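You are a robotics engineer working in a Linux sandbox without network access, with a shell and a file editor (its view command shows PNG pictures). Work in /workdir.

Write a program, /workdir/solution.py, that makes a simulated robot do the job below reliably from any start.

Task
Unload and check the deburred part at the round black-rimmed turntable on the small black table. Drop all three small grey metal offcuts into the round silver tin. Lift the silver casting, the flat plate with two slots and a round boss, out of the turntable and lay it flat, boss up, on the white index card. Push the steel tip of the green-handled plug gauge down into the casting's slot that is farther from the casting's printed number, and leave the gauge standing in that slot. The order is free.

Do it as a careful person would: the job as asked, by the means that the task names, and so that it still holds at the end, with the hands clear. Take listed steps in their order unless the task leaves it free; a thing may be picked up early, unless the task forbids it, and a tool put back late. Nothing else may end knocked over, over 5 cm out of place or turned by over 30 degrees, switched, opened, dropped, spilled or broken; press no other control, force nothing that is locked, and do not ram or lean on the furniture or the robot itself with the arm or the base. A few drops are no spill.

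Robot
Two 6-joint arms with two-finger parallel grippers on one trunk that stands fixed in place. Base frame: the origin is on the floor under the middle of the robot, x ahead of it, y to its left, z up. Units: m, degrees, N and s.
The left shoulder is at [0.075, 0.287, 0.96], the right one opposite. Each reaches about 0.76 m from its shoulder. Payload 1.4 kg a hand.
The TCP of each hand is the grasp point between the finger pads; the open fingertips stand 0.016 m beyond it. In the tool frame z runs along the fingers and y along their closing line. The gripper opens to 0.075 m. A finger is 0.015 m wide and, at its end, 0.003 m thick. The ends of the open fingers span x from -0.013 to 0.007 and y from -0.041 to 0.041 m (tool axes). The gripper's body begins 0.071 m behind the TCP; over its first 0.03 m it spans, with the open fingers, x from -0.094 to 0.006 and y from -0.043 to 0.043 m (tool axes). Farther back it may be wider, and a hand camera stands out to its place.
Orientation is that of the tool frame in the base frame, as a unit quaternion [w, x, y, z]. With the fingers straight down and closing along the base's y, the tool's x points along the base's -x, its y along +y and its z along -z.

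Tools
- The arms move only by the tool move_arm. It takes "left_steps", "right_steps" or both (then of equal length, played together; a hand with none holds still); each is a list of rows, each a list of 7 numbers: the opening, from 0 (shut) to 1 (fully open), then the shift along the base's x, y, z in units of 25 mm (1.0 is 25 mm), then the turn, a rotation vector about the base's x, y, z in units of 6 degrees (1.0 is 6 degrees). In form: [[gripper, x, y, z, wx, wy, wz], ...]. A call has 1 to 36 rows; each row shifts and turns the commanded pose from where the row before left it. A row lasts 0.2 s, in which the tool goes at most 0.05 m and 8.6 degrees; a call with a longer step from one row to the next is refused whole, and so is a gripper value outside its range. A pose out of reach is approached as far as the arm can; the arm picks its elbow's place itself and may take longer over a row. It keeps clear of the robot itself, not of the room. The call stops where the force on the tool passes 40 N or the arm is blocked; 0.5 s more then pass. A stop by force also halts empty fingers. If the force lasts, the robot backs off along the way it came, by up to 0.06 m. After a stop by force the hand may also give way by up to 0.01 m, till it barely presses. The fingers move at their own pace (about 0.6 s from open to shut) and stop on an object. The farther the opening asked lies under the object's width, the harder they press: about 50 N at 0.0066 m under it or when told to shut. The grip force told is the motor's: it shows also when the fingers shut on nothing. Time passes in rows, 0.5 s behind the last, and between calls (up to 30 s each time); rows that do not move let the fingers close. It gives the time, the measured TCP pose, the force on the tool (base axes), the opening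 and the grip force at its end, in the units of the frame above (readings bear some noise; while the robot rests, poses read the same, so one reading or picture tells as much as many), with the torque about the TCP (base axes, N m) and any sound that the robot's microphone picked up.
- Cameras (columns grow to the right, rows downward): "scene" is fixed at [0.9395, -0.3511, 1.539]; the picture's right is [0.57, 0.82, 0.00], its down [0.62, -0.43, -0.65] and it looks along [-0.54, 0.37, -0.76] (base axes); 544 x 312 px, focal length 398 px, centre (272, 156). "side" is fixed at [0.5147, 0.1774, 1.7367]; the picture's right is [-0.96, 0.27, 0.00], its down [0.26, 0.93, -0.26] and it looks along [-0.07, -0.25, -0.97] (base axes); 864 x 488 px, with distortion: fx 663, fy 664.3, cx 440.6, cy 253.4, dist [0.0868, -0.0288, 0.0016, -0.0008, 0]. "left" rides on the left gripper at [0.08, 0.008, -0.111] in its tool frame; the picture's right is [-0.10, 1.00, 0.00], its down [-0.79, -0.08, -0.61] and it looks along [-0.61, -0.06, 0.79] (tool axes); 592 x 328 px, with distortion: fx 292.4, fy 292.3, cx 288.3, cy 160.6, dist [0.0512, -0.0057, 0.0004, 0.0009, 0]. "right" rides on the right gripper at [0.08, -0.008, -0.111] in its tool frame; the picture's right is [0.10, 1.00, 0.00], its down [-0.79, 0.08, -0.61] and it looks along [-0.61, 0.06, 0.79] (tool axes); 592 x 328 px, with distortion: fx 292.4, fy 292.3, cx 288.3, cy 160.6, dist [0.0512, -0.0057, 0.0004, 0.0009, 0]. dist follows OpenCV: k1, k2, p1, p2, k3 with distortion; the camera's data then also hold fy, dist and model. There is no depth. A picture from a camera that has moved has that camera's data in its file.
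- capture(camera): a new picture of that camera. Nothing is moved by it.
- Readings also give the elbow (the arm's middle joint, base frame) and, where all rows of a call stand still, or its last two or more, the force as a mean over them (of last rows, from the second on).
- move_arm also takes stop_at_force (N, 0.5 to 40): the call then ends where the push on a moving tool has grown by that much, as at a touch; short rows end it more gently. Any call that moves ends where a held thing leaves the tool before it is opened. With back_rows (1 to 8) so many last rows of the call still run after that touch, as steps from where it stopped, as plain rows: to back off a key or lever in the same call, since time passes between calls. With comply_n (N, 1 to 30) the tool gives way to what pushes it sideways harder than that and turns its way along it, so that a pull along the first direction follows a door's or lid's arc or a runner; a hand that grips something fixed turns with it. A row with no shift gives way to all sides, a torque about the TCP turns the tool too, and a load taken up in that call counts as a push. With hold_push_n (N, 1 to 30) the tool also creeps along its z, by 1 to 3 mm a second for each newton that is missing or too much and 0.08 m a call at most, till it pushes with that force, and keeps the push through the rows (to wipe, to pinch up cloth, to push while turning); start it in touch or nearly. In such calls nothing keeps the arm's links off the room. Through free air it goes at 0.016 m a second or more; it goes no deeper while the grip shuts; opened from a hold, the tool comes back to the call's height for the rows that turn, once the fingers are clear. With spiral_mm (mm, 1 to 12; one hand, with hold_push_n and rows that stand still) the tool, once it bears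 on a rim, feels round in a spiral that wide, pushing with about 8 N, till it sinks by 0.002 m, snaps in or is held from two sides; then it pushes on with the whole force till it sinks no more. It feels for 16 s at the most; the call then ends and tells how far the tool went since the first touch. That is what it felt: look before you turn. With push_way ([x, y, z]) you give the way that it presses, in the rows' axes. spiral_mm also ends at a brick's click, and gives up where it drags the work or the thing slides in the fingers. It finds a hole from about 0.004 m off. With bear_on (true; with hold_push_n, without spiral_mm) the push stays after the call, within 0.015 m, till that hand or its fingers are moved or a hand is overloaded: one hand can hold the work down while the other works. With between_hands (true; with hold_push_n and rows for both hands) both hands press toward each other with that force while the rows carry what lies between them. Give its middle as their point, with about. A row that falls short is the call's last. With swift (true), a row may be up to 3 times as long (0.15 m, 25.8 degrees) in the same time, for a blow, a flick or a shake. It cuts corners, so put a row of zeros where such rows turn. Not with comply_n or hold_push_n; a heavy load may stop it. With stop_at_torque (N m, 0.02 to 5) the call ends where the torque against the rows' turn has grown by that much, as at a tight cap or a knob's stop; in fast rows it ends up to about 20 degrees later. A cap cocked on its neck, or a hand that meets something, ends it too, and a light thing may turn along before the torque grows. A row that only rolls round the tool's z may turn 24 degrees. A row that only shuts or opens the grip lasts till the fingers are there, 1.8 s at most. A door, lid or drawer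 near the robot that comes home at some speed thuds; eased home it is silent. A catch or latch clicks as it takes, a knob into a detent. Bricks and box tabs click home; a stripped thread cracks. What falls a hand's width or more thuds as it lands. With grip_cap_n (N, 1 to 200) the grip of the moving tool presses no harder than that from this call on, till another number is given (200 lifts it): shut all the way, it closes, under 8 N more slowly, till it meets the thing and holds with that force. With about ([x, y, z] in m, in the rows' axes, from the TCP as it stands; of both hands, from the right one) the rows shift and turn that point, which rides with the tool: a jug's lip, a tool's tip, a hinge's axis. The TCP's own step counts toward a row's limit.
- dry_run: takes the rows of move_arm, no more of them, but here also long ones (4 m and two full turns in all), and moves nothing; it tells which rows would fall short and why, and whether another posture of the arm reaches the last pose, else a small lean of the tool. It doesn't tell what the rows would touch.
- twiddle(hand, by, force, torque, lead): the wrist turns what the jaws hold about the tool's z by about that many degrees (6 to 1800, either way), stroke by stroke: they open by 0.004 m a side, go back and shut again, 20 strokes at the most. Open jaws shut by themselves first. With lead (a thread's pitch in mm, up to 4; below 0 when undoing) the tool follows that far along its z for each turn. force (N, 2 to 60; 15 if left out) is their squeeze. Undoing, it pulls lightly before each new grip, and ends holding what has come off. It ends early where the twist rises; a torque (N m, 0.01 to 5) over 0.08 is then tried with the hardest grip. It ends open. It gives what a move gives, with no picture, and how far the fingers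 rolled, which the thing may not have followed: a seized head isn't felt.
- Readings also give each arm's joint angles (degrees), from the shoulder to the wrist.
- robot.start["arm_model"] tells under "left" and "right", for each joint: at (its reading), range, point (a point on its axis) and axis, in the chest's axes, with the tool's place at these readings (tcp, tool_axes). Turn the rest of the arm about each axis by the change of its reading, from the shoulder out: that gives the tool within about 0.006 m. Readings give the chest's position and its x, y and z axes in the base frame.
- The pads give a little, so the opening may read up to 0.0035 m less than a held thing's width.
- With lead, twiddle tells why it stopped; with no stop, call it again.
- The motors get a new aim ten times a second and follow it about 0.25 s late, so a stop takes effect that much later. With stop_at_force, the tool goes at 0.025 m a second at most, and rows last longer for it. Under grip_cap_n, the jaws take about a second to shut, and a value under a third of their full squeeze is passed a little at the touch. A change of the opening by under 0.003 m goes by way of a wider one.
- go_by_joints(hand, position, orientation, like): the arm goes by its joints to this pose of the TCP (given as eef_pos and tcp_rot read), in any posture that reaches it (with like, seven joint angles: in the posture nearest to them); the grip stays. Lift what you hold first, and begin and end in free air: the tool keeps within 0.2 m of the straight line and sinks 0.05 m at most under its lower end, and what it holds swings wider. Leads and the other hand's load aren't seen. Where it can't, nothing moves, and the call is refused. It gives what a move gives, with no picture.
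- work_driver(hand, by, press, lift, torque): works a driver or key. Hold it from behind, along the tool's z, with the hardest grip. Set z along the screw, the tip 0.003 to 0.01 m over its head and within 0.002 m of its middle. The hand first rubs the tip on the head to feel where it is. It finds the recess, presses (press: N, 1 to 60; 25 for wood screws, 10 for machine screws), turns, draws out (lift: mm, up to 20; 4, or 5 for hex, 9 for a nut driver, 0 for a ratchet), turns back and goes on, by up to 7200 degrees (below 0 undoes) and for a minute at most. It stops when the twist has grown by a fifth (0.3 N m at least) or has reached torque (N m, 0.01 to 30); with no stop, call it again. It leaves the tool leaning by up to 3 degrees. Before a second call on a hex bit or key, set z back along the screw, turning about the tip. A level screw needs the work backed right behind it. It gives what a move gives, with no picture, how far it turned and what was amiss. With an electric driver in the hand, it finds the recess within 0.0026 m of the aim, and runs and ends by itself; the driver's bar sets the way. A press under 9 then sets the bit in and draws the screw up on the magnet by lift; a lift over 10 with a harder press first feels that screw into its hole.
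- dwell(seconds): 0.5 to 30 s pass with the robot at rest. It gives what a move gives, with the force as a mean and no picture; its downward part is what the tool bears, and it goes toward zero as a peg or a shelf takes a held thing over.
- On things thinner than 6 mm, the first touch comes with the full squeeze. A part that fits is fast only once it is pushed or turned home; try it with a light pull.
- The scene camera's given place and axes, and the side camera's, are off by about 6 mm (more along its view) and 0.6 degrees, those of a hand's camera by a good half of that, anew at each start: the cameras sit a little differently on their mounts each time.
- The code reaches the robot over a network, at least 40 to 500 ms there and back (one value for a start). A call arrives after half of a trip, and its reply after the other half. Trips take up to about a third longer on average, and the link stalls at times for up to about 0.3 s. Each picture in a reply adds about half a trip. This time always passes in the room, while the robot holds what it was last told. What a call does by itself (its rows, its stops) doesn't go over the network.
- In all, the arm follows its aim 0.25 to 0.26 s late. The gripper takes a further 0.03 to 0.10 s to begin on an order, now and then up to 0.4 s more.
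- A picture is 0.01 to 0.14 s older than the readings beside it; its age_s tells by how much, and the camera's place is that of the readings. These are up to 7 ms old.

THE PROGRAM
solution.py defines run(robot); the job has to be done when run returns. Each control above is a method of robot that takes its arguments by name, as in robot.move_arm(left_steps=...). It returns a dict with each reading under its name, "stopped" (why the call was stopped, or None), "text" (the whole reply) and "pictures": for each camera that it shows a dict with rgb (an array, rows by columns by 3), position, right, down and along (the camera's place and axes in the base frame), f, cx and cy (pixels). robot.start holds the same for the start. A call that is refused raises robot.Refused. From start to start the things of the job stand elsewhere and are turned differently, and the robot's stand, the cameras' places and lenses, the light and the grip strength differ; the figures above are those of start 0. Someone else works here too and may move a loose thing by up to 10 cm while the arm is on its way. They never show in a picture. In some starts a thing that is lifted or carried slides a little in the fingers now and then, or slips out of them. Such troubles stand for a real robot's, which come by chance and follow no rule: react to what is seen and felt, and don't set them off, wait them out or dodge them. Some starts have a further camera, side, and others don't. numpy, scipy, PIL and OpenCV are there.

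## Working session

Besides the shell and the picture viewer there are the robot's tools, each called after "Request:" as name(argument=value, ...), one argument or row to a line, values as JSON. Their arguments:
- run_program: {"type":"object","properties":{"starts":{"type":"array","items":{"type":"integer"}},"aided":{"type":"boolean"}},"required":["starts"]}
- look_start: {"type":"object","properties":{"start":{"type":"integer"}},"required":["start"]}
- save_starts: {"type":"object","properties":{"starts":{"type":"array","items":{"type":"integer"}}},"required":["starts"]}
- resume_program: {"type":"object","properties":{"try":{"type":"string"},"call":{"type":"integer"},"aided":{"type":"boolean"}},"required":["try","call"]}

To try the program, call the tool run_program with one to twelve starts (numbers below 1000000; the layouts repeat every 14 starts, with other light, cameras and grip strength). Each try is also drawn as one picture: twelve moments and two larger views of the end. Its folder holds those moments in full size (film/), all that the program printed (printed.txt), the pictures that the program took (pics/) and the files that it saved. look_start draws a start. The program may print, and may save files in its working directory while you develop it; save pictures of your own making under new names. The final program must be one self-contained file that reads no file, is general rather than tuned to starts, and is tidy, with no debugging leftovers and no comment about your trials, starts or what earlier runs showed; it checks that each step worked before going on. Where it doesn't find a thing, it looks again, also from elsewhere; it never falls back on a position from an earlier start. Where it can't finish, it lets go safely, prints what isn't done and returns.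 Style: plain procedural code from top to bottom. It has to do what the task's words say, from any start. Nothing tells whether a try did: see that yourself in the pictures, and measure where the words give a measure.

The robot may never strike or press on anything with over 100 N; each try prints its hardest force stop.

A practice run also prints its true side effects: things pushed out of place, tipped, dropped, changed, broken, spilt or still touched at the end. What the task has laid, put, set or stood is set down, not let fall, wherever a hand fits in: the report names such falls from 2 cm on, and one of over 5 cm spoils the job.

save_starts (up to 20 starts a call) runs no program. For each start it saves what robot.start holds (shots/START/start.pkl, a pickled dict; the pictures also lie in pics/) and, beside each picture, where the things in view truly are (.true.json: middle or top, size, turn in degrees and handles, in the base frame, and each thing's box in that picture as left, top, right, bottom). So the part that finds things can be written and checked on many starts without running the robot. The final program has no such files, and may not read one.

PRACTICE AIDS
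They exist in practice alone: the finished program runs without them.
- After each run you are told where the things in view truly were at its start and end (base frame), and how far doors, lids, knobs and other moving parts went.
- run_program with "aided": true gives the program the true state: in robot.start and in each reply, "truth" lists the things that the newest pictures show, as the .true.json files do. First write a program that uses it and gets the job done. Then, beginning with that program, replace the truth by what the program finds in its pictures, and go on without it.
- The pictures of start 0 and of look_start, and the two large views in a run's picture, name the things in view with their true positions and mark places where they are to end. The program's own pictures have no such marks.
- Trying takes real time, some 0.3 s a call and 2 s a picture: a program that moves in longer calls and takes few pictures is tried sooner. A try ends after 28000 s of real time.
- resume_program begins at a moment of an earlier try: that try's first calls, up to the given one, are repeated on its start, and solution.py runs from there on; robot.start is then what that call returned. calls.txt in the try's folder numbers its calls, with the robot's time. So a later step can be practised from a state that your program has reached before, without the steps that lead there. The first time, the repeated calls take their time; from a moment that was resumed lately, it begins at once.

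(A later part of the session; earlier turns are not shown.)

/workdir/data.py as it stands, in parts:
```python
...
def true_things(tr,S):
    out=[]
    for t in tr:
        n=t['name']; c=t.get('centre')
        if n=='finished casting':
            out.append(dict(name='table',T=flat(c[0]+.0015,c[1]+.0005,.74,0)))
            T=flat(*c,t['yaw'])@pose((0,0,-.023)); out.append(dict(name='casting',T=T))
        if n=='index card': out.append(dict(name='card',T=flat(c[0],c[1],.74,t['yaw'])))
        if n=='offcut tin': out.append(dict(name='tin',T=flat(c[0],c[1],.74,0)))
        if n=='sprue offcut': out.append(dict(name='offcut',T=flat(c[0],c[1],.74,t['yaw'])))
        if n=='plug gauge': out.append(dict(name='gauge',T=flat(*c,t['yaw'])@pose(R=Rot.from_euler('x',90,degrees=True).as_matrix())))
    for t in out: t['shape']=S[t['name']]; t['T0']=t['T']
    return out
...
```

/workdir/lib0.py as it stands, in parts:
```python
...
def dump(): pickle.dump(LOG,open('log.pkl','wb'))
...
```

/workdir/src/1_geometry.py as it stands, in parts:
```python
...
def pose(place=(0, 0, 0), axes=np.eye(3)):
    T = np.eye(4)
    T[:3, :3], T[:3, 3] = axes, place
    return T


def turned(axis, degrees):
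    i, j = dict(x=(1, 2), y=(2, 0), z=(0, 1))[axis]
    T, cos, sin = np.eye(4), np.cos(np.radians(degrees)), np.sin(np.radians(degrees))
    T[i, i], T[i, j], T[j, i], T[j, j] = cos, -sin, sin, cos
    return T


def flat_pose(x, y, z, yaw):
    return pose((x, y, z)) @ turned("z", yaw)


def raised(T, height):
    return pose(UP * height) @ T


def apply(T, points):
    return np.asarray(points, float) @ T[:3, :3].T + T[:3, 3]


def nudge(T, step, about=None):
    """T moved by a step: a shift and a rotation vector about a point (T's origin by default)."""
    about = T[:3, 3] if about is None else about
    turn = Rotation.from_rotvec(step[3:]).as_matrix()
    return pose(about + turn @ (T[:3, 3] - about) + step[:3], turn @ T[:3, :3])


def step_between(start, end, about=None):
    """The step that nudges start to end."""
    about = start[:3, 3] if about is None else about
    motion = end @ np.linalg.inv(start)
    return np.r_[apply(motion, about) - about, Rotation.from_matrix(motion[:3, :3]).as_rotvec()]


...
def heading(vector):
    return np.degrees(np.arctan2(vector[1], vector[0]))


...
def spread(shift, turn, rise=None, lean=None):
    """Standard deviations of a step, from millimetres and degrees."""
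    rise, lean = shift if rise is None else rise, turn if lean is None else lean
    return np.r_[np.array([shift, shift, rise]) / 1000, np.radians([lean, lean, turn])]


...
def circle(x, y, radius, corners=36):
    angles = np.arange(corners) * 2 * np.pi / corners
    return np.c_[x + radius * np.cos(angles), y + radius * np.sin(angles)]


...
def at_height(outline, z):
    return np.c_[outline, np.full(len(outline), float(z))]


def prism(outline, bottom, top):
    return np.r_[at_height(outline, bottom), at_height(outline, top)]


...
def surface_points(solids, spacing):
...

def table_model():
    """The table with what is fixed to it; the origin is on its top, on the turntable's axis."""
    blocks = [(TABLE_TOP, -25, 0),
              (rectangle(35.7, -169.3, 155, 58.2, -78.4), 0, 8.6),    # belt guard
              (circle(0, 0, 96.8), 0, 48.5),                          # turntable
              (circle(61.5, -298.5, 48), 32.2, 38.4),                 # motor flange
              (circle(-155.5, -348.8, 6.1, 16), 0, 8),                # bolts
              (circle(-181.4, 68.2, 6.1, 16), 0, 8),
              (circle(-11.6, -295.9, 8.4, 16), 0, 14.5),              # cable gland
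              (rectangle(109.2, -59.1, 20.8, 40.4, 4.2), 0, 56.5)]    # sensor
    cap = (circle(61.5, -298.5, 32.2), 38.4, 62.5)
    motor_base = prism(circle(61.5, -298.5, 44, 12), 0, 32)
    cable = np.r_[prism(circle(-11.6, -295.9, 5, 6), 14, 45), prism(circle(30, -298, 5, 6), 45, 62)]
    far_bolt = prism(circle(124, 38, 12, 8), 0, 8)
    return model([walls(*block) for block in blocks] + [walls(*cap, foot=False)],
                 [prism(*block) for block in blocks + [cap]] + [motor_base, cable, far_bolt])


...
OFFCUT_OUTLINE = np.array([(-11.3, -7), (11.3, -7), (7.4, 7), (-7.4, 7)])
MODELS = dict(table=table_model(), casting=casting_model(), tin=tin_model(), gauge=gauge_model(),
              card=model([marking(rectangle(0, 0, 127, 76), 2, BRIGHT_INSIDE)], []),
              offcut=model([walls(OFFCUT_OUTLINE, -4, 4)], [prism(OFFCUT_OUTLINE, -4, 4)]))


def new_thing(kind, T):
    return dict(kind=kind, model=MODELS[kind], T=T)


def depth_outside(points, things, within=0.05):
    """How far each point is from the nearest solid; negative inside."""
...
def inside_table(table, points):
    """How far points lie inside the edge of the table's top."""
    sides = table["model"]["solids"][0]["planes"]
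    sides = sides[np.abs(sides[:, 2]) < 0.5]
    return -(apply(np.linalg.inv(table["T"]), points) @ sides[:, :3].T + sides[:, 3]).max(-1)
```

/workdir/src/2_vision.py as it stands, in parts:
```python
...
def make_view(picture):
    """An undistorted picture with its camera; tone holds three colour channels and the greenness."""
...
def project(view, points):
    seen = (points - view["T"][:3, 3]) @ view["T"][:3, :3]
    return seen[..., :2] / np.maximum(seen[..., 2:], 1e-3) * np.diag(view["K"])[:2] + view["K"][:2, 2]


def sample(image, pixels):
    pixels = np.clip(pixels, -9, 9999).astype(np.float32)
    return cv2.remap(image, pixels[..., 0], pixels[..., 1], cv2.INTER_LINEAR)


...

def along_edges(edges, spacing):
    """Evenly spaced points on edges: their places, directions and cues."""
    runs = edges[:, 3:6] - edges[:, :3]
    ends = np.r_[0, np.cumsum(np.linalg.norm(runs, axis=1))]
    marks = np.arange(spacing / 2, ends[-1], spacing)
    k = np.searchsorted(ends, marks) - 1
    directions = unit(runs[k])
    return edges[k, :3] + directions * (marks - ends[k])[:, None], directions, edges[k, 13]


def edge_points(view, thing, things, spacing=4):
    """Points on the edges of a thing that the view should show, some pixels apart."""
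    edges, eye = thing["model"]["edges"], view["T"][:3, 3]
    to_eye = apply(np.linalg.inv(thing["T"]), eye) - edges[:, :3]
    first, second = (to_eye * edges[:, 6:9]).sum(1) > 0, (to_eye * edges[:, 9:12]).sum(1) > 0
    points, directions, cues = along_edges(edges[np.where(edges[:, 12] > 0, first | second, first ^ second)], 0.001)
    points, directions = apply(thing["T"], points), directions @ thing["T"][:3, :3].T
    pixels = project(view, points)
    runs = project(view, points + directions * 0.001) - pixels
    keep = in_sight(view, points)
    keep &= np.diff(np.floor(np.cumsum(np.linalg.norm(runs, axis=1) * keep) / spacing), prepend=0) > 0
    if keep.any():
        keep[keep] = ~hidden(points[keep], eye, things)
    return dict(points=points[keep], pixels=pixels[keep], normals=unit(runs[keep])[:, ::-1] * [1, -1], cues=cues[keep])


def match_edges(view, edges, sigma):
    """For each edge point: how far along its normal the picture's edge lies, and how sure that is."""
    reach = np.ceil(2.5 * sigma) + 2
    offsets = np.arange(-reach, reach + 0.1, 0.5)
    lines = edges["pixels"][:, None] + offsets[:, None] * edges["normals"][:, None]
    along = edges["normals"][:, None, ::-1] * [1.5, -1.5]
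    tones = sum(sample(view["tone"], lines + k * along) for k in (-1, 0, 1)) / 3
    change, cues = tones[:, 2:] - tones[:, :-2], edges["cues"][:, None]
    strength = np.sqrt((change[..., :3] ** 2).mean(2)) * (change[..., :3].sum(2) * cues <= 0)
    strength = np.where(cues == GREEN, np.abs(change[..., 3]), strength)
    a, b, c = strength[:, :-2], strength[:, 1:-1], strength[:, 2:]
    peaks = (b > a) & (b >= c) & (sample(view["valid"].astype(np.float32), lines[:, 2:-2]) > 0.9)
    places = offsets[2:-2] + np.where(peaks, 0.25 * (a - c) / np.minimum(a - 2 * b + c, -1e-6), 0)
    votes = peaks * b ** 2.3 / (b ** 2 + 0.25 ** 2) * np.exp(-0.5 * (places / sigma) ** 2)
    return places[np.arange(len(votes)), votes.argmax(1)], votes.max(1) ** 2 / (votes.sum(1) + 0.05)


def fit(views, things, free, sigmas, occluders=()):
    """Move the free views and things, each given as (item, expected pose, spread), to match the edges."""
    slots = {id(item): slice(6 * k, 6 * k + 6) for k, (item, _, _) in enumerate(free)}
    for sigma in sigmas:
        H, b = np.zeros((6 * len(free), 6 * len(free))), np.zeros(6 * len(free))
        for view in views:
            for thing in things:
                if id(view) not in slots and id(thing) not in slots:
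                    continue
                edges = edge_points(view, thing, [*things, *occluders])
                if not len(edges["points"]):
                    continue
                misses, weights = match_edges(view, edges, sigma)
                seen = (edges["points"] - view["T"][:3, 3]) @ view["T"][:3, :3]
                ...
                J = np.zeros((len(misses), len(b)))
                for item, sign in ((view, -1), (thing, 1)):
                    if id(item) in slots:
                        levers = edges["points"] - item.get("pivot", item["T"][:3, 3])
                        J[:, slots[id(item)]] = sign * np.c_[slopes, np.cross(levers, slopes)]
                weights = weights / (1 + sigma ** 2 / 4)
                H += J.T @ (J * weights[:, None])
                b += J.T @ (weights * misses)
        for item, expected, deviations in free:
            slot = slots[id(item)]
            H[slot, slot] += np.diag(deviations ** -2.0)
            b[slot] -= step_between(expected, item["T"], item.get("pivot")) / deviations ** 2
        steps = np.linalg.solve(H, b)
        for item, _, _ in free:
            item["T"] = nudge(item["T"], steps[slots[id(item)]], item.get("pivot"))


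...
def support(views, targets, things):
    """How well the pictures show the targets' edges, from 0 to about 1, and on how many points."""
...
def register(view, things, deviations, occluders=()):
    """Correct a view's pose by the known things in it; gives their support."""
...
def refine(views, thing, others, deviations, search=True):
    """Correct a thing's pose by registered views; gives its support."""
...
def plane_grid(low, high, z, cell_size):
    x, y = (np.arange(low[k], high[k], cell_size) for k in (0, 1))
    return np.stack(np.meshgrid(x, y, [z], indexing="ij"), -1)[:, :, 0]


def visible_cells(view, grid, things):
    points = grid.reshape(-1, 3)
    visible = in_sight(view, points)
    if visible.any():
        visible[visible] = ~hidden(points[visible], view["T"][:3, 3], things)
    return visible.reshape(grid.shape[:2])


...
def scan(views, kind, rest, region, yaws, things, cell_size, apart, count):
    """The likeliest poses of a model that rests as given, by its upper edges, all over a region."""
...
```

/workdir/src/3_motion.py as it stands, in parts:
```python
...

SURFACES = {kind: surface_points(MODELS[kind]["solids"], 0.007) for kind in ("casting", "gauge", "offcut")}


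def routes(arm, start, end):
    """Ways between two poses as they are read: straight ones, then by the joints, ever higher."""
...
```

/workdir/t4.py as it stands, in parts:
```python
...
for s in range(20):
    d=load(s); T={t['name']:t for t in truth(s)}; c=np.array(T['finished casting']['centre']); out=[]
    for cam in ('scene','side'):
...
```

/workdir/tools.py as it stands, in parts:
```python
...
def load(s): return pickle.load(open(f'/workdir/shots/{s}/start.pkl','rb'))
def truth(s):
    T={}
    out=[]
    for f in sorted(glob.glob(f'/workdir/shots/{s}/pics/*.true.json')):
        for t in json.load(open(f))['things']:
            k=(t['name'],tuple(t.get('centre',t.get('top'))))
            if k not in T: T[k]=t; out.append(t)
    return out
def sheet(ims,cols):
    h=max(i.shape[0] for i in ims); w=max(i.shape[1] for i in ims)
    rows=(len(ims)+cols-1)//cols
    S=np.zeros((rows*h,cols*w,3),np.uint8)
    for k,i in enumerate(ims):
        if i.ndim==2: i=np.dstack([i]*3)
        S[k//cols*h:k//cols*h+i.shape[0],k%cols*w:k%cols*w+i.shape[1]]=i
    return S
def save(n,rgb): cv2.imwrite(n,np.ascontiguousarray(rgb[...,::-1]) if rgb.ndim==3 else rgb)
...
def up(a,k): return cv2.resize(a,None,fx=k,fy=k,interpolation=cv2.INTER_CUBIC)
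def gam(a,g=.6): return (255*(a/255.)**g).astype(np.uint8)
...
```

View /workdir/v/a.png

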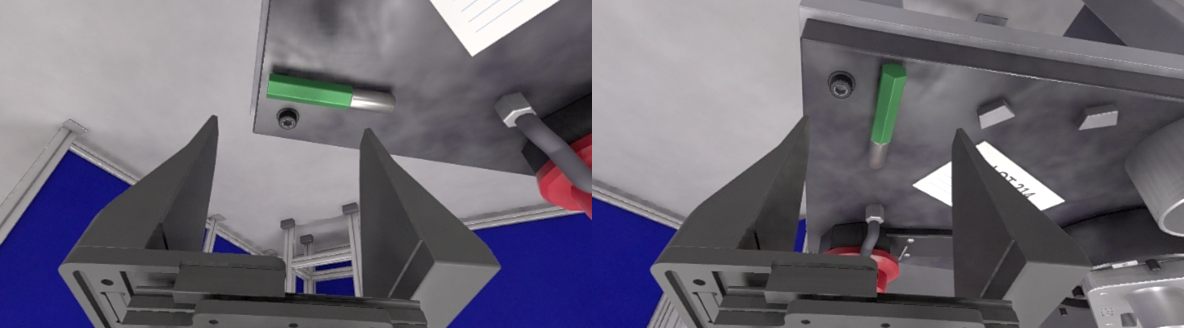

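```bash
cd /workdir && python3 - <<'EOF'
s=open('/workdir/src/2_vision.py').read()
s=s.replace('''    """Move the free views and things, each given as (item, expected pose, spread), to match the edges."""
''','''    """Move the free views and things, each given as (item, expected pose, spread), to match the edges.

    Gives the information matrix of the edges.
    """
''')
s=s.replace('''        for item, expected, deviations in free:
            slot = slots[id(item)]
            H[slot, slot] += np.diag(deviations ** -2.0)
            b[slot] -= step_between(expected, item["T"], item.get("pivot")) / deviations ** 2
        steps = np.linalg.solve(H, b)
        for item, _, _ in free:
            item["T"] = nudge(item["T"], steps[slots[id(item)]], item.get("pivot"))
''','''        stiffness = np.concatenate([deviations ** -2.0 for _, _, deviations in free])
        offsets = np.concatenate([step_between(expected, item["T"], item.get("pivot")) for item, expected, _ in free])
        steps = np.linalg.solve(H + np.diag(stiffness), b - stiffness * offsets)
        for item, _, _ in free:
            item["T"] = nudge(item["T"], steps[slots[id(item)]], item.get("pivot"))
    return H
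''')
open('/workdir/src/2_vision.py','w').write(s)
EOF
cat > src/4_look.py <<'EOF'
# ---------------------------------------------------------------- finding things

ON_TABLE = pose(UP * TABLE_HEIGHT)
SLIDING = spread(4, 6, 0.2, 0.1)
TURNTABLE_HEIGHT = 0.057
RESTS = dict(casting=[(raised(ON_TABLE, TURNTABLE_HEIGHT), range(0, 360, 4)), (raised(ON_TABLE, 0.001), range(0, 360, 4))],
             card=[(ON_TABLE, range(0, 180, 3))],
             tin=[(ON_TABLE, [0])],
             offcut=[(raised(ON_TABLE, 0.004), range(0, 360, 12))])
GAUGE_LYING = raised(ON_TABLE, 0.007) @ turned("y", -90) @ pose(-UP * 0.057)


def all_of(cell, kind):
    return [thing for thing in cell["things"] if thing["kind"] == kind]


def one(cell, kind):
    return next(iter(all_of(cell, kind)), None)


def others(cell, *things):
    return [other for other in cell["things"] if not any(other is thing for thing in things)]


def middle(thing):
    return apply(thing["T"], UP * 0.0425) if thing["kind"] == "gauge" else thing["T"][:3, 3]


def freedom(thing):
    """How a thing's pose may differ from a guess."""
    return spread(4, 3, 3, 3) if thing["kind"] == "casting" and thing["T"][2, 3] > TABLE_HEIGHT + 0.01 else SLIDING


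def gauge_guesses(views, region, things):
    """Poses of the gauge, tip either way, along the greenest patches of the table."""
    grid = plane_grid(*region, TABLE_HEIGHT + 0.008, 0.002)
    visible = [visible_cells(view, grid, things) for view in views]
    green = sum(sample(view["tone"], project(view, grid))[..., 3] * cells for view, cells in zip(views, visible))
    green, guesses = cv2.GaussianBlur(green / np.maximum(sum(visible), 1), (0, 0), 1.5), []
    for _ in range(2):
        near = np.linalg.norm(grid - grid.reshape(-1, 3)[green.argmax()], axis=2) < 0.06
        points = grid[near & (green > max(green.max() / 2, 0.3))]
        if len(points) > 40:
            centre = points.mean(0)
            yaw = heading(np.linalg.svd(points - centre, full_matrices=False)[2][0])
            guesses += [flat_pose(*centre[:2], 0, yaw + turn) @ GAUGE_LYING for turn in (0, 180)]
        green[near] = 0
    return guesses


def search(cell, kind, views, things):
    """Things of a kind that the views show on the table, best first, each with its support."""
    table = one(cell, "table")
    corners = apply(table["T"], at_height(TABLE_TOP / 1000, 0))
    region, small = (corners.min(0), corners.max(0)), kind == "offcut"
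    if kind == "gauge":
        guesses = gauge_guesses(views, region, things)
    else:
        guesses = [T for rest, yaws in RESTS[kind] for T in
                   scan(views, kind, rest, region, yaws, things, 0.0015 if small else 0.003, 0.015, 10 if small else 3)]
    found = []
    for T in guesses:
        thing = new_thing(kind, T)
        if inside_table(table, middle(thing)) > 0 and depth_outside(middle(thing)[None], things)[0] > -0.002:
            thing["support"] = refine(views, thing, things, freedom(thing), search=not small)[0]
            found.append(thing)
    return sorted(found, key=lambda thing: -thing["support"])


def find_table(views):
    """The table, with the fixed views corrected by it; None if they don't show it."""
    found = []
    for view in views:
        for T in scan([view], "table", ON_TABLE, ((0.1, -0.7), (1.1, 0.6)), range(-44, 45, 2), [], 0.004, 0.04, 3):
            table = new_thing("table", T)
            found.append((refine([view], table, [], spread(6, 1.5, 6, 0.6))[0], table))
    value, table = max(found, key=lambda f: f[0], default=(0, None))
    if value < 0.4:
        return None
    table["T"] = flat_pose(*table["T"][:2, 3], TABLE_HEIGHT, heading(table["T"][:3, 0]))
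    free = [(view, view["T"], spread(6, 0.6)) for view in views] + [(table, table["T"], spread(20, 3, 0.1, 0.01))]
    for view in views:
        register(view, [table], spread(8, 0.8))
    fit(views, [table], free, (2, 1.5, 1.2, 1))
    return table


EOF
cat > dev.py <<'EOF'
import glob,time,sys,pickle,json
exec(''.join(open(f).read() for f in sorted(glob.glob('/workdir/src/[0-9]_*.py'))))
from tools import load,truth,sheet,save,up,gam,rd
np.set_printoptions(precision=2,suppress=True,linewidth=200,legacy='1.25')
def overlay(view,things,k=2,box=None,g=.7,occ=()):
    im=up(gam(view['rgb'],g),k).copy(); im[up(view['valid'].astype(np.uint8),k)==0]//=2
    for t in things:
        e=edge_points(view,t,[*things,*occ],3)
        for p in e['pixels']: cv2.circle(im,tuple(int(x) for x in ((p+.5)*k-.5).round()),0,(255,0,0) if t.get('kind')=='table' else (255,255,0),-1)
    if box is not None:
        P=(project(view,box)*k).astype(int); a=np.maximum(P.min(0),0); b=P.max(0); im=im[a[1]:b[1],a[0]:b[0]]
    return im
NAMES={'finished casting':'casting','index card':'card','offcut tin':'tin','sprue offcut':'offcut','plug gauge':'gauge'}
def true_list(tr): return [(NAMES[t['name']],np.array(t['centre']),t['yaw']) for t in tr if t['name'] in NAMES]
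EOF
cat > t6.py <<'EOF'
from dev import *
import os
cams=sys.argv[1].split(',')
for s in eval(sys.argv[2]):
    d=load(s); tr=true_list(truth(s)); views=[make_view(d['pictures'][c]) for c in cams]; t0=time.time()
    f='/tmp/tab_%s_%d.pkl'%(sys.argv[1],s)
    if os.path.exists(f):
        T,Ts=pickle.load(open(f,'rb')); table=new_thing('table',T)
        for v,T in zip(views,Ts): v['T']=T
    else:
        table=find_table(views); pickle.dump((table['T'],[v['T'] for v in views]),open(f,'wb'))
    cell=dict(things=[table]); c=[t for t in tr if t[0]=='casting'][0][1]; ref=np.array([c[0]+.0015,c[1]+.0005,.74])
    out='%2d tab %s %.1f|'%(s,((table['T'][:2,3]-ref[:2])*1e3).round(),heading(table['T'][:3,0]))
    for kind in ('casting','tin','card','gauge','offcut'):
        F=search(cell,kind,views,cell['things']); out+=' '+kind
        for t in F[:5 if kind=='offcut' else 2]:
            p=middle(t) if kind!='casting' else apply(t['T'],UP*.023); p=apply(np.linalg.inv(table['T']),p)+ref
            e=min(np.linalg.norm((p-x[1])[:2]) for x in tr if x[0]==kind)*1e3
            out+=' %.2f(%d)'%(t['support'],e)
        if kind!='offcut' and F: cell['things'].append(F[0])
    print(out,'%.0fs'%(time.time()-t0),flush=True)
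EOF
export OMP_NUM_THREADS=1 OPENBLAS_NUM_THREADS=1; (python3 t6.py scene,side "range(20)" > /tmp/a.txt 2>&1 &  python3 t6.py scene "range(20)" > /tmp/b.txt 2>&1; wait); cat /tmp/a.txt /tmp/b.txt
```

```text
 0 tab [-5.  1.] -0.2| casting 0.80(1) 0.80(1) tin 0.75(0) 0.66(302) card 0.54(4) 0.46(6) gauge 0.57(0) 0.42(28) offcut 0.58(1) 0.57(1) 0.51(0) 0.23(273) 15s
 1 tab [-0.  5.] -0.2| casting 0.87(1) 0.87(1) tin 0.75(1) 0.69(305) card 0.62(5) 0.38(15) gauge 0.65(1) 0.39(28) offcut 0.65(1) 0.62(1) 0.57(1) 0.30(237) 0.24(178) 15s
 2 tab [ 3. -2.] -0.1| casting 0.85(1) 0.85(0) tin 0.60(1) 0.58(309) card 0.34(10) 0.03(12) gauge 0.42(0) 0.32(6) offcut 0.59(1) 0.55(285) 0.50(0) 0.47(1) 0.35(258) 14s
 3 tab [-3.  2.] -0.0| casting 0.87(1) 0.86(1) tin 0.75(1) 0.60(298) card 0.59(4) 0.48(87) gauge 0.62(0) 0.39(29) offcut 0.58(1) 0.57(1) 0.52(1) 16s
 4 tab [-6. -1.] 0.1| casting 0.85(1) 0.85(1) tin 0.78(1) 0.57(303) card 0.62(3) 0.44(88) gauge 0.62(0) 0.41(28) offcut 0.64(1) 0.59(1) 0.52(0) 21s
 5 tab [0. 7.] 0.2| casting 0.86(1) 0.86(1) tin 0.79(1) 0.57(304) card 0.54(5) 0.29(17) gauge 0.63(0) 0.40(29) offcut 0.61(0) 0.53(0) 0.48(1) 0.31(148) 0.15(76) 18s
 6 tab [ 3. -6.] -0.2| casting 0.85(0) 0.84(0) tin 0.69(0) 0.60(302) card 0.32(9) 0.03(18) gauge 0.57(0) 0.42(30) offcut 0.58(1) 0.56(0) 0.50(283) 0.49(0) 0.38(66) 14s
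 7 tab [-1. -0.] 0.1| casting 0.86(0) 0.86(0) tin 0.76(1) 0.56(307) card 0.47(84) 0.28(8) gauge 0.64(0) 0.42(29) offcut 0.60(1) 0.59(1) 0.52(1) 0.36(246) 0.32(187) 16s
 8 tab [-3.  1.] 0.0| casting 0.86(2) 0.86(1) tin 0.74(0) 0.60(304) card 0.24(10) 0.15(9) gauge 0.59(0) 0.41(29) offcut 0.60(1) 0.57(0) 0.53(1) 0.20(288) 16s
 9 tab [-4.  7.] -0.0| casting 0.87(1) 0.87(1) tin 0.70(2) 0.63(310) card 0.39(8) 0.03(17) gauge 0.62(0) 0.42(30) offcut 0.58(1) 0.53(1) 0.49(1) 0.36(131) 0.22(93) 15s
10 tab [-6.  4.] 0.1| casting 0.77(1) 0.77(1) tin 0.68(0) 0.60(304) card 0.16(10) 0.02(15) gauge 0.60(0) 0.40(28) offcut 0.61(0) 0.59(0) 0.57(0) 0.30(183) 0.21(289) 15s
11 tab [-4.  8.] 0.2| casting 0.87(1) 0.87(0) tin 0.77(0) 0.59(304) card 0.60(4) 0.23(16) gauge 0.63(0) 0.37(30) offcut 0.65(0) 0.58(1) 0.45(238) 0.45(180) 0.44(1) 17s
12 tab [2. 0.] 0.1| casting 0.83(2) 0.82(2) tin 0.75(1) 0.60(302) card 0.64(4) 0.27(14) gauge 0.60(0) 0.42(29) offcut 0.64(1) 0.55(0) 0.55(1) 0.35(213) 0.29(230) 17s
13 tab [3. 8.] -0.1| casting 0.87(1) 0.86(1) tin 0.74(0) 0.63(301) card 0.57(3) 0.46(20) gauge 0.62(0) 0.35(31) offcut 0.52(0) 0.50(0) 0.48(1) 0.28(241) 0.24(118) 17s
14 tab [10. -4.] -0.1| casting 0.80(1) 0.42(9) tin 0.72(1) 0.72(1) card 0.36(5) 0.27(7) gauge 0.61(0) 0.38(30) offcut 0.61(0) 0.57(1) 0.52(0) 0.23(298) 0.08(205) 17s
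15 tab [-1.  3.] 0.1| casting 0.85(0) 0.84(0) tin 0.75(2) 0.69(306) card 0.29(10) 0.05(18) gauge 0.66(0) 0.45(29) offcut 0.67(2) 0.62(1) 0.61(1) 0.50(80) 0.33(180) 15s
16 tab [-9.  7.] -0.1| casting 0.82(1) 0.79(1) tin 0.79(0) 0.71(305) card 0.52(4) 0.21(7) gauge 0.61(1) 0.38(28) offcut 0.64(2) 0.59(2) 0.54(1) 0.34(272) 16s
17 tab [-6.  7.] -0.1| casting 0.81(1) 0.81(1) tin 0.80(0) 0.58(304) card 0.52(6) 0.47(79) gauge 0.65(0) 0.40(29) offcut 0.56(1) 0.51(1) 0.40(82) 0.38(0) 0.27(189) 14s
18 tab [ 3. -0.] -0.1| casting 0.85(0) 0.85(1) tin 0.74(1) 0.61(306) card 0.46(16) 0.45(4) gauge 0.64(0) 0.44(28) offcut 0.60(1) 0.60(0) 0.47(1) 0.26(69) 0.22(177) 16s
19 tab [-6. -1.] 0.2| casting 0.86(0) 0.86(1) tin 0.78(0) 0.64(304) card 0.20(10) 0.14(11) gauge 0.62(1) 0.33(17) offcut 0.58(0) 0.56(0) 0.42(123) 0.42(1) 0.34(137) 15s
 0 tab [-10.   2.] 0.0| casting 0.72(3) 0.72(3) tin 0.72(1) 0.71(2) card 0.52(5) 0.09(17) gauge 0.52(1) 0.40(27) offcut 0.47(1) 0.44(0) 0.38(0) 0.34(132) 0.21(135) 8s
 1 tab [5. 5.] -0.5| casting 0.85(2) 0.85(2) tin 0.72(2) 0.33(63) card 0.53(15) 0.21(11) gauge 0.58(1) 0.36(28) offcut 0.54(1) 0.45(1) 0.44(2) 0.33(117) 0.29(99) 8s
 2 tab [-1. -5.] 0.1| casting 0.75(3) 0.74(8) tin 0.70(1) 0.70(309) card 0.63(3) 0.34(107) gauge 0.52(0) 0.35(29) offcut 0.47(1) 0.37(93) 0.30(70) 0.28(106) 0.24(2) 8s
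 3 tab [-8. -1.] -0.0| casting 0.83(0) 0.47(10) tin 0.70(293) 0.63(2) card 0.58(3) 0.56(82) gauge 0.52(1) 0.29(30) offcut 0.37(206) 0.33(3) 0.33(194) 0.19(68) 0.19(77) 8s
 4 tab [-16.  -2.] 0.1| casting 0.81(1) 0.45(50) tin 0.74(2) 0.68(303) card 0.35(24) 0.28(8) gauge 0.53(0) 0.30(29) offcut 0.47(1) 0.35(0) 0.33(0) 0.18(98) 0.17(48) 9s
 5 tab [8. 5.] 0.7| casting 0.83(1) 0.57(51) tin 0.74(1) 0.67(301) card 0.73(2) 0.54(17) gauge 0.56(2) 0.28(29) offcut 0.44(1) 0.37(0) 0.36(0) 0.23(105) 0.21(53) 8s
 6 tab [-4. -6.] -0.2| casting 0.84(1) 0.83(2) tin 0.74(2) 0.73(181) card 0.32(9) 0.14(15) gauge 0.53(0) 0.36(28) offcut 0.49(0) 0.43(1) 0.43(61) 0.34(0) 0.24(98) 8s
 7 tab [ 0. -0.] 0.2| casting 0.76(4) 0.76(2) tin 0.73(2) 0.65(316) card 0.54(82) 0.44(7) gauge 0.57(0) 0.37(29) offcut 0.46(76) 0.45(0) 0.39(0) 0.19(238) 0.18(223) 11s
 8 tab [-8. -6.] 0.4| casting 0.82(1) 0.81(2) tin 0.64(1) 0.46(60) card 0.39(10) 0.06(19) gauge 0.54(1) 0.33(29) offcut 0.41(88) 0.40(0) 0.36(0) 0.36(0) 0.34(83) 11s
 9 tab [-0.  5.] 0.2| casting 0.84(2) 0.84(4) tin 0.68(3) 0.31(276) card 0.38(18) 0.35(9) gauge 0.51(1) 0.41(31) offcut 0.40(1) 0.39(106) 0.38(1) 0.36(91) 0.21(234) 10s
10 tab [-5.  3.] 0.2| casting 0.68(2) 0.67(2) tin 0.73(1) 0.33(57) card 0.35(9) 0.18(15) gauge 0.49(1) 0.37(28) offcut 0.54(0) 0.44(0) 0.40(261) 0.39(121) 0.36(19) 9s
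11 tab [-6.  7.] 0.2| casting 0.87(0) 0.85(0) tin 0.70(1) 0.65(297) card 0.36(9) 0.16(18) gauge 0.60(0) 0.37(30) offcut 0.65(0) 0.40(0) 0.39(0) 0.38(44) 0.23(52) 8s
12 tab [-1.  1.] 0.3| casting 0.78(10) 0.76(5) tin 0.70(1) 0.69(312) card 0.56(6) 0.46(106) gauge 0.52(0) 0.40(30) offcut 0.34(279) 0.32(127) 0.27(64) 0.16(266) 0.14(137) 8s
13 tab [ 3. 11.] -0.2| casting 0.85(1) 0.58(48) tin 0.75(2) 0.69(303) card 0.54(87) 0.18(9) gauge 0.55(1) 0.31(29) offcut 0.27(0) 0.20(69) 0.13(100) 0.10(54) 0.06(48) 8s
14 tab [ 13. -11.] 0.3| casting 0.79(1) 0.44(7) tin 0.77(304) 0.77(1) card 0.33(10) 0.11(17) gauge 0.56(1) 0.31(28) offcut 0.47(0) 0.43(1) 0.41(1) 0.24(100) 0.20(73) 8s
15 tab [ 1. -2.] 0.3| casting 0.72(3) 0.72(2) tin 0.68(2) 0.48(57) card 0.44(15) 0.35(11) gauge 0.56(1) 0.35(28) offcut 0.52(1) 0.48(1) 0.40(120) 0.36(75) 0.34(15) 8s
16 tab [-12.   4.] -0.0| casting 0.80(4) 0.78(3) tin 0.75(2) 0.74(4) card 0.33(9) 0.04(16) gauge 0.50(1) 0.26(27) offcut 0.49(2) 0.47(1) 0.38(104) 0.32(0) 0.26(74) 8s
17 tab [-4.  7.] 0.1| casting 0.72(3) 0.70(8) tin 0.76(0) 0.60(306) card 0.57(80) 0.44(89) gauge 0.65(1) 0.37(31) offcut 0.42(172) 0.40(0) 0.37(2) 0.27(161) 0.26(193) 8s
18 tab [5. 1.] -0.3| casting 0.77(5) 0.74(2) tin 0.71(1) 0.54(305) card 0.51(87) 0.43(8) gauge 0.50(1) 0.36(23) offcut 0.46(1) 0.43(0) 0.36(176) 0.22(47) 0.19(204) 8s
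19 tab [-14.   1.] -0.1| casting 0.84(1) 0.50(50) tin 0.71(2) 0.69(302) card 0.71(2) 0.11(22) gauge 0.55(2) 0.35(29) offcut 0.54(1) 0.39(1) 0.37(0) 0.31(138) 0.20(103) 8s
```

```bash
cd /workdir && python3 - <<'EOF'
s=open('/workdir/src/2_vision.py').read()
s=s.replace("* cues <= 0)","* cues >= 0)")
open('/workdir/src/2_vision.py','w').write(s)
s=open('/workdir/src/4_look.py').read()
s=s.replace('''        if inside_table(table, middle(thing)) > 0 and depth_outside(middle(thing)[None], things)[0] > -0.002:
''','''        body = apply(T, SURFACES[kind])
        if inside_table(table, middle(thing)) > 0 and (depth_outside(body, things) < -0.002).mean() < 0.05:
''')
open('/workdir/src/4_look.py','w').write(s)
s=open('/workdir/src/3_motion.py').read()
s=s.replace('''SURFACES = {kind: surface_points(MODELS[kind]["solids"], 0.007) for kind in ("casting", "gauge", "offcut")}


''','')
open('/workdir/src/3_motion.py','w').write(s)
s=open('/workdir/src/1_geometry.py').read()
s=s.replace('''[prism(OFFCUT_OUTLINE, -4, 4)]))
''','''[prism(OFFCUT_OUTLINE, -4, 4)]))
SURFACES = {kind: surface_points(MODELS[kind]["solids"], 0.007) for kind in ("casting", "tin", "gauge", "offcut")}
SURFACES["card"] = along_edges(MODELS["card"]["edges"], 0.007)[0]
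''')
v=open('/workdir/src/2_vision.py').read()
i=v.index('def along_edges'); j=v.index('def edge_points')
s=s.replace('def table_model():',v[i:j]+'def table_model():')
open('/workdir/src/2_vision.py','w').write(v[:i]+v[j:])
open('/workdir/src/1_geometry.py','w').write(s)
EOF
export OMP_NUM_THREADS=1 OPENBLAS_NUM_THREADS=1; (python3 t6.py scene,side "range(20)" > /tmp/a.txt 2>&1 &  python3 t6.py scene "range(20)" > /tmp/b.txt 2>&1; wait); cat /tmp/a.txt /tmp/b.txt | cut -d'|' -f2 | sed 's/gauge.*offcut/ o/'
```

```text
 casting 0.80(1) 0.80(1) tin 0.75(0) card 1.02(0) 1.02(0)  o 0.58(1) 0.57(1) 0.51(0) 0.23(273) 6s
 casting 0.87(1) 0.87(1) tin 0.75(1) card 1.01(1) 1.01(1)  o 0.65(1) 0.62(1) 0.57(1) 0.30(237) 0.24(178) 7s
 casting 0.85(1) 0.85(1) tin 0.60(1) card 0.97(0) 0.97(0)  o 0.59(1) 0.50(0) 0.47(1) 0.35(258) 0.26(272) 6s
 casting 0.86(2) 0.86(1) tin 0.75(1) card 0.95(0) 0.95(0)  o 0.58(1) 0.57(1) 0.52(1) 6s
 casting 0.86(1) 0.86(1) tin 0.78(1) card 1.01(0) 1.01(0)  o 0.64(1) 0.59(1) 0.52(0) 6s
 casting 0.87(1) 0.87(1) tin 0.79(1) card 1.02(1) 1.02(1)  o 0.61(0) 0.53(0) 0.48(1) 0.37(60) 0.31(148) 7s
 casting 0.85(0) 0.84(0) tin 0.69(0) card 1.02(0) 1.02(0)  o 0.58(1) 0.56(0) 0.50(283) 0.49(0) 0.39(73) 7s
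 casting 0.85(0) 0.85(0) tin 0.76(1) card 1.03(1) 1.03(1)  o 0.60(1) 0.59(1) 0.52(1) 0.36(246) 0.12(83) 7s
 casting 0.86(2) 0.86(2) tin 0.74(0) card 1.02(0) 1.02(0)  o 0.60(1) 0.57(0) 0.53(1) 0.20(288) 7s
 casting 0.88(1) 0.87(1) tin 0.70(2) card 1.00(1) 1.00(1)  o 0.58(1) 0.53(1) 0.49(1) 0.36(131) 0.22(93) 6s
 casting 0.77(1) 0.77(1) tin 0.68(0) card 1.00(0) 1.00(0)  o 0.61(0) 0.59(0) 0.57(0) 0.30(183) 0.21(289) 6s
 casting 0.87(1) 0.87(1) tin 0.77(0) card 1.00(1) 1.00(1)  o 0.65(0) 0.58(1) 0.45(238) 0.45(180) 0.44(1) 7s
 casting 0.83(2) 0.83(2) tin 0.75(1) card 1.01(0) 1.01(0)  o 0.64(1) 0.55(0) 0.55(1) 0.35(213) 0.29(230) 6s
 casting 0.86(1) 0.86(1) tin 0.73(0) card 0.97(0) 0.96(1)  o 0.52(0) 0.50(0) 0.48(1) 0.28(241) 0.24(118) 6s
 casting 0.80(1) 0.42(10) tin 0.72(1) 0.72(1) card 1.02(0) 1.02(0)  o 0.61(0) 0.57(1) 0.52(0) 0.23(298) 0.08(205) 6s
 casting 0.85(0) 0.85(0) tin 0.75(2) card 1.02(1) 1.02(1)  o 0.67(2) 0.62(1) 0.61(1) 0.43(86) 0.33(180) 7s
 casting 0.82(1) 0.82(1) tin 0.79(0) card 1.02(0) 1.02(0)  o 0.64(2) 0.59(2) 0.54(1) 0.34(272) 7s
 casting 0.82(1) 0.82(1) tin 0.80(0) card 0.99(0) 0.99(0)  o 0.56(1) 0.51(1) 0.38(0) 0.27(189) 0.24(68) 6s
 casting 0.85(1) 0.85(1) tin 0.74(1) card 1.00(0) 1.00(0)  o 0.60(1) 0.60(0) 0.47(1) 0.22(177) 0.11(249) 6s
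 casting 0.86(0) 0.86(1) tin 0.78(0) card 0.97(0) 0.97(0)  o 0.58(0) 0.56(0) 0.42(123) 0.42(1) 0.27(75) 6s
 casting 0.73(3) 0.73(3) tin 0.72(1) 0.71(2) card 0.98(0) 0.98(0)  o 0.47(1) 0.44(0) 0.38(0) 0.34(132) 0.21(135) 4s
 casting 0.86(1) 0.85(2) tin 0.72(2) 0.33(63) card 0.96(1) 0.96(1)  o 0.54(1) 0.45(1) 0.44(2) 0.33(117) 0.29(99) 4s
 casting 0.75(3) 0.75(7) tin 0.70(1) 0.34(64) card 0.89(0) 0.89(0)  o 0.47(1) 0.37(93) 0.30(70) 0.28(106) 0.24(2) 4s
 casting 0.83(0) 0.76(5) tin 0.63(2) card 0.74(0) 0.73(1)  o 0.37(206) 0.33(3) 0.19(68) 0.19(77) 0.09(67) 4s
 casting 0.82(1) 0.45(51) tin 0.74(2) card 0.97(0) 0.97(0)  o 0.47(1) 0.35(0) 0.33(0) 0.18(98) 0.17(48) 4s
 casting 0.84(1) 0.59(51) tin 0.74(1) card 0.95(2) 0.95(3)  o 0.44(1) 0.37(0) 0.36(0) 0.23(105) 0.21(53) 4s
 casting 0.83(0) 0.83(2) tin 0.74(2) card 0.96(0) 0.96(0)  o 0.49(0) 0.43(1) 0.34(0) 0.24(98) 0.23(82) 4s
 casting 0.76(2) 0.76(4) tin 0.73(2) card 0.96(1) 0.95(1)  o 0.45(0) 0.39(0) 0.19(238) 0.18(223) 0.16(132) 4s
 casting 0.82(1) 0.81(2) tin 0.64(1) 0.46(60) card 0.99(0) 0.98(0)  o 0.41(88) 0.40(0) 0.36(0) 0.36(0) 0.34(83) 4s
 casting 0.85(2) 0.84(4) tin 0.68(3) 0.31(276) card 0.95(1) 0.94(0)  o 0.40(1) 0.39(106) 0.38(1) 0.36(91) 0.21(234) 4s
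 casting 0.68(2) 0.67(2) tin 0.73(1) 0.33(57) card 0.95(1) 0.94(0)  o 0.54(0) 0.44(0) 0.40(261) 0.39(121) 0.36(19) 4s
 casting 0.86(0) 0.85(0) tin 0.70(1) card 0.95(0) 0.95(1)  o 0.65(0) 0.40(0) 0.39(0) 0.38(44) 0.23(52) 4s
 casting 0.77(10) 0.76(5) tin 0.70(1) card 0.94(1) 0.93(0)  o 0.34(279) 0.32(127) 0.27(64) 0.16(266) 0.14(137) 4s
 casting 0.86(0) 0.61(49) tin 0.75(2) card 0.88(1) 0.86(1)  o 0.27(0) 0.13(100) 0.10(54) 0.06(48) 0.06(79) 4s
 casting 0.80(1) 0.80(1) tin 0.77(1) 0.77(1) card 0.99(0) 0.98(0)  o 0.47(0) 0.43(1) 0.41(1) 0.24(100) 0.20(73) 4s
 casting 0.74(3) 0.74(3) tin 0.68(2) 0.48(57) card 0.98(2) 0.98(1)  o 0.52(1) 0.48(1) 0.40(120) 0.36(75) 0.34(15) 5s
 casting 0.80(1) 0.80(4) tin 0.75(2) 0.74(4) card 0.97(0) 0.97(0)  o 0.49(2) 0.47(1) 0.38(104) 0.32(0) 0.26(74) 4s
 casting 0.72(3) 0.71(8) tin 0.76(0) card 0.94(0) 0.46(81)  o 0.42(172) 0.40(0) 0.37(2) 0.27(161) 0.26(193) 4s
 casting 0.78(5) 0.74(10) tin 0.71(1) card 0.96(0) 0.94(1)  o 0.46(1) 0.43(0) 0.36(176) 0.22(47) 0.19(204) 4s
 casting 0.84(1) 0.52(52) tin 0.71(2) card 0.93(3) 0.93(2)  o 0.54(1) 0.39(1) 0.37(0) 0.31(138) 0.20(103) 4s
```

```bash
cd /workdir
python3 -c "
from dev import *
for s in range(20):
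    d=load(s); c=[t for t in true_list(truth(s)) if t[0]=='casting'][0][1]; print(s,d['left_eef_pos'],d['right_eef_pos'],d['chest position'],c[:2].tolist())
save('v/a.png',sheet([load(s)['pictures']['scene']['rgb'] for s in (1,2,7,10)],2))
"
```

```text
0 [0.2594, 0.0846, 0.9952] [0.2337, -0.4928, 0.9922] [-0.0001, 0.0, 0.9601] [0.654, 0.03]
1 [0.3053, 0.1381, 0.9943] [0.2662, -0.4547, 0.9926] [-0.0, 0.0, 0.96] [0.69, 0.136]
2 [0.2665, 0.0519, 0.9955] [0.3212, -0.2286, 0.9944] [0.0001, -0.0, 0.96] [0.619, 0.065]
3 [0.2941, 0.154, 0.9946] [0.3031, -0.1371, 0.9947] [0.0002, 0.0, 0.96] [0.619, 0.136]
4 [0.259, 0.0835, 0.9946] [0.3068, -0.1382, 0.9977] [0.0, 0.0, 0.96] [0.619, 0.065]
5 [0.2613, 0.0822, 0.9948] [0.2534, -0.4733, 0.993] [-0.0001, -0.0, 0.9599] [0.654, 0.1]
6 [0.3084, 0.1304, 0.9945] [0.3293, -0.2153, 0.9942] [-0.0001, -0.0001, 0.9602] [0.69, 0.065]
7 [0.2937, 0.1543, 0.9939] [0.2682, -0.4583, 0.992] [0.0001, 0.0002, 0.96] [0.69, 0.136]
8 [0.2852, 0.1733, 0.9941] [0.266, -0.0636, 0.9942] [0.0, 0.0, 0.96] [0.654, 0.171]
9 [0.301, 0.1419, 0.9946] [0.2553, -0.4719, 0.9925] [0.0, -0.0, 0.96] [0.584, 0.1]
10 [0.3014, 0.1407, 1.0209] [0.2755, -0.4424, 0.9918] [0.0001, 0.0001, 0.96] [0.654, 0.171]
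11 [0.2657, 0.058, 0.9955] [0.2309, -0.4953, 1.0212] [-0.0001, 0.0001, 0.96] [0.654, 0.03]
12 [0.2624, 0.0729, 0.9954] [0.2753, -0.1892, 1.0241] [-0.0003, 0.0, 0.9599] [0.619, 0.065]
13 [0.2617, 0.0812, 0.9941] [0.2475, -0.4812, 0.9934] [0.0001, -0.0001, 0.96] [0.69, 0.065]
14 [0.2601, 0.0881, 0.9943] [0.323, -0.2266, 0.9944] [0.0001, 0.0, 0.96] [0.654, 0.029]
15 [0.2575, 0.0923, 0.9939] [0.2665, -0.4546, 0.9926] [-0.0, 0.0002, 0.9599] [0.69, 0.136]
16 [0.2602, 0.0857, 0.9946] [0.242, -0.4855, 1.0272] [0.0, 0.0001, 0.9599] [0.619, 0.065]
17 [0.288, 0.1667, 0.9945] [0.2718, -0.4528, 0.9931] [0.0001, 0.0, 0.96] [0.619, 0.136]
18 [0.3111, 0.1206, 0.9952] [0.3073, -0.1376, 0.9978] [-0.0, -0.0001, 0.9599] [0.619, 0.065]
19 [0.2625, 0.0794, 0.9943] [0.2546, -0.4744, 0.9931] [-0.0, 0.0, 0.9602] [0.654, 0.1]
```

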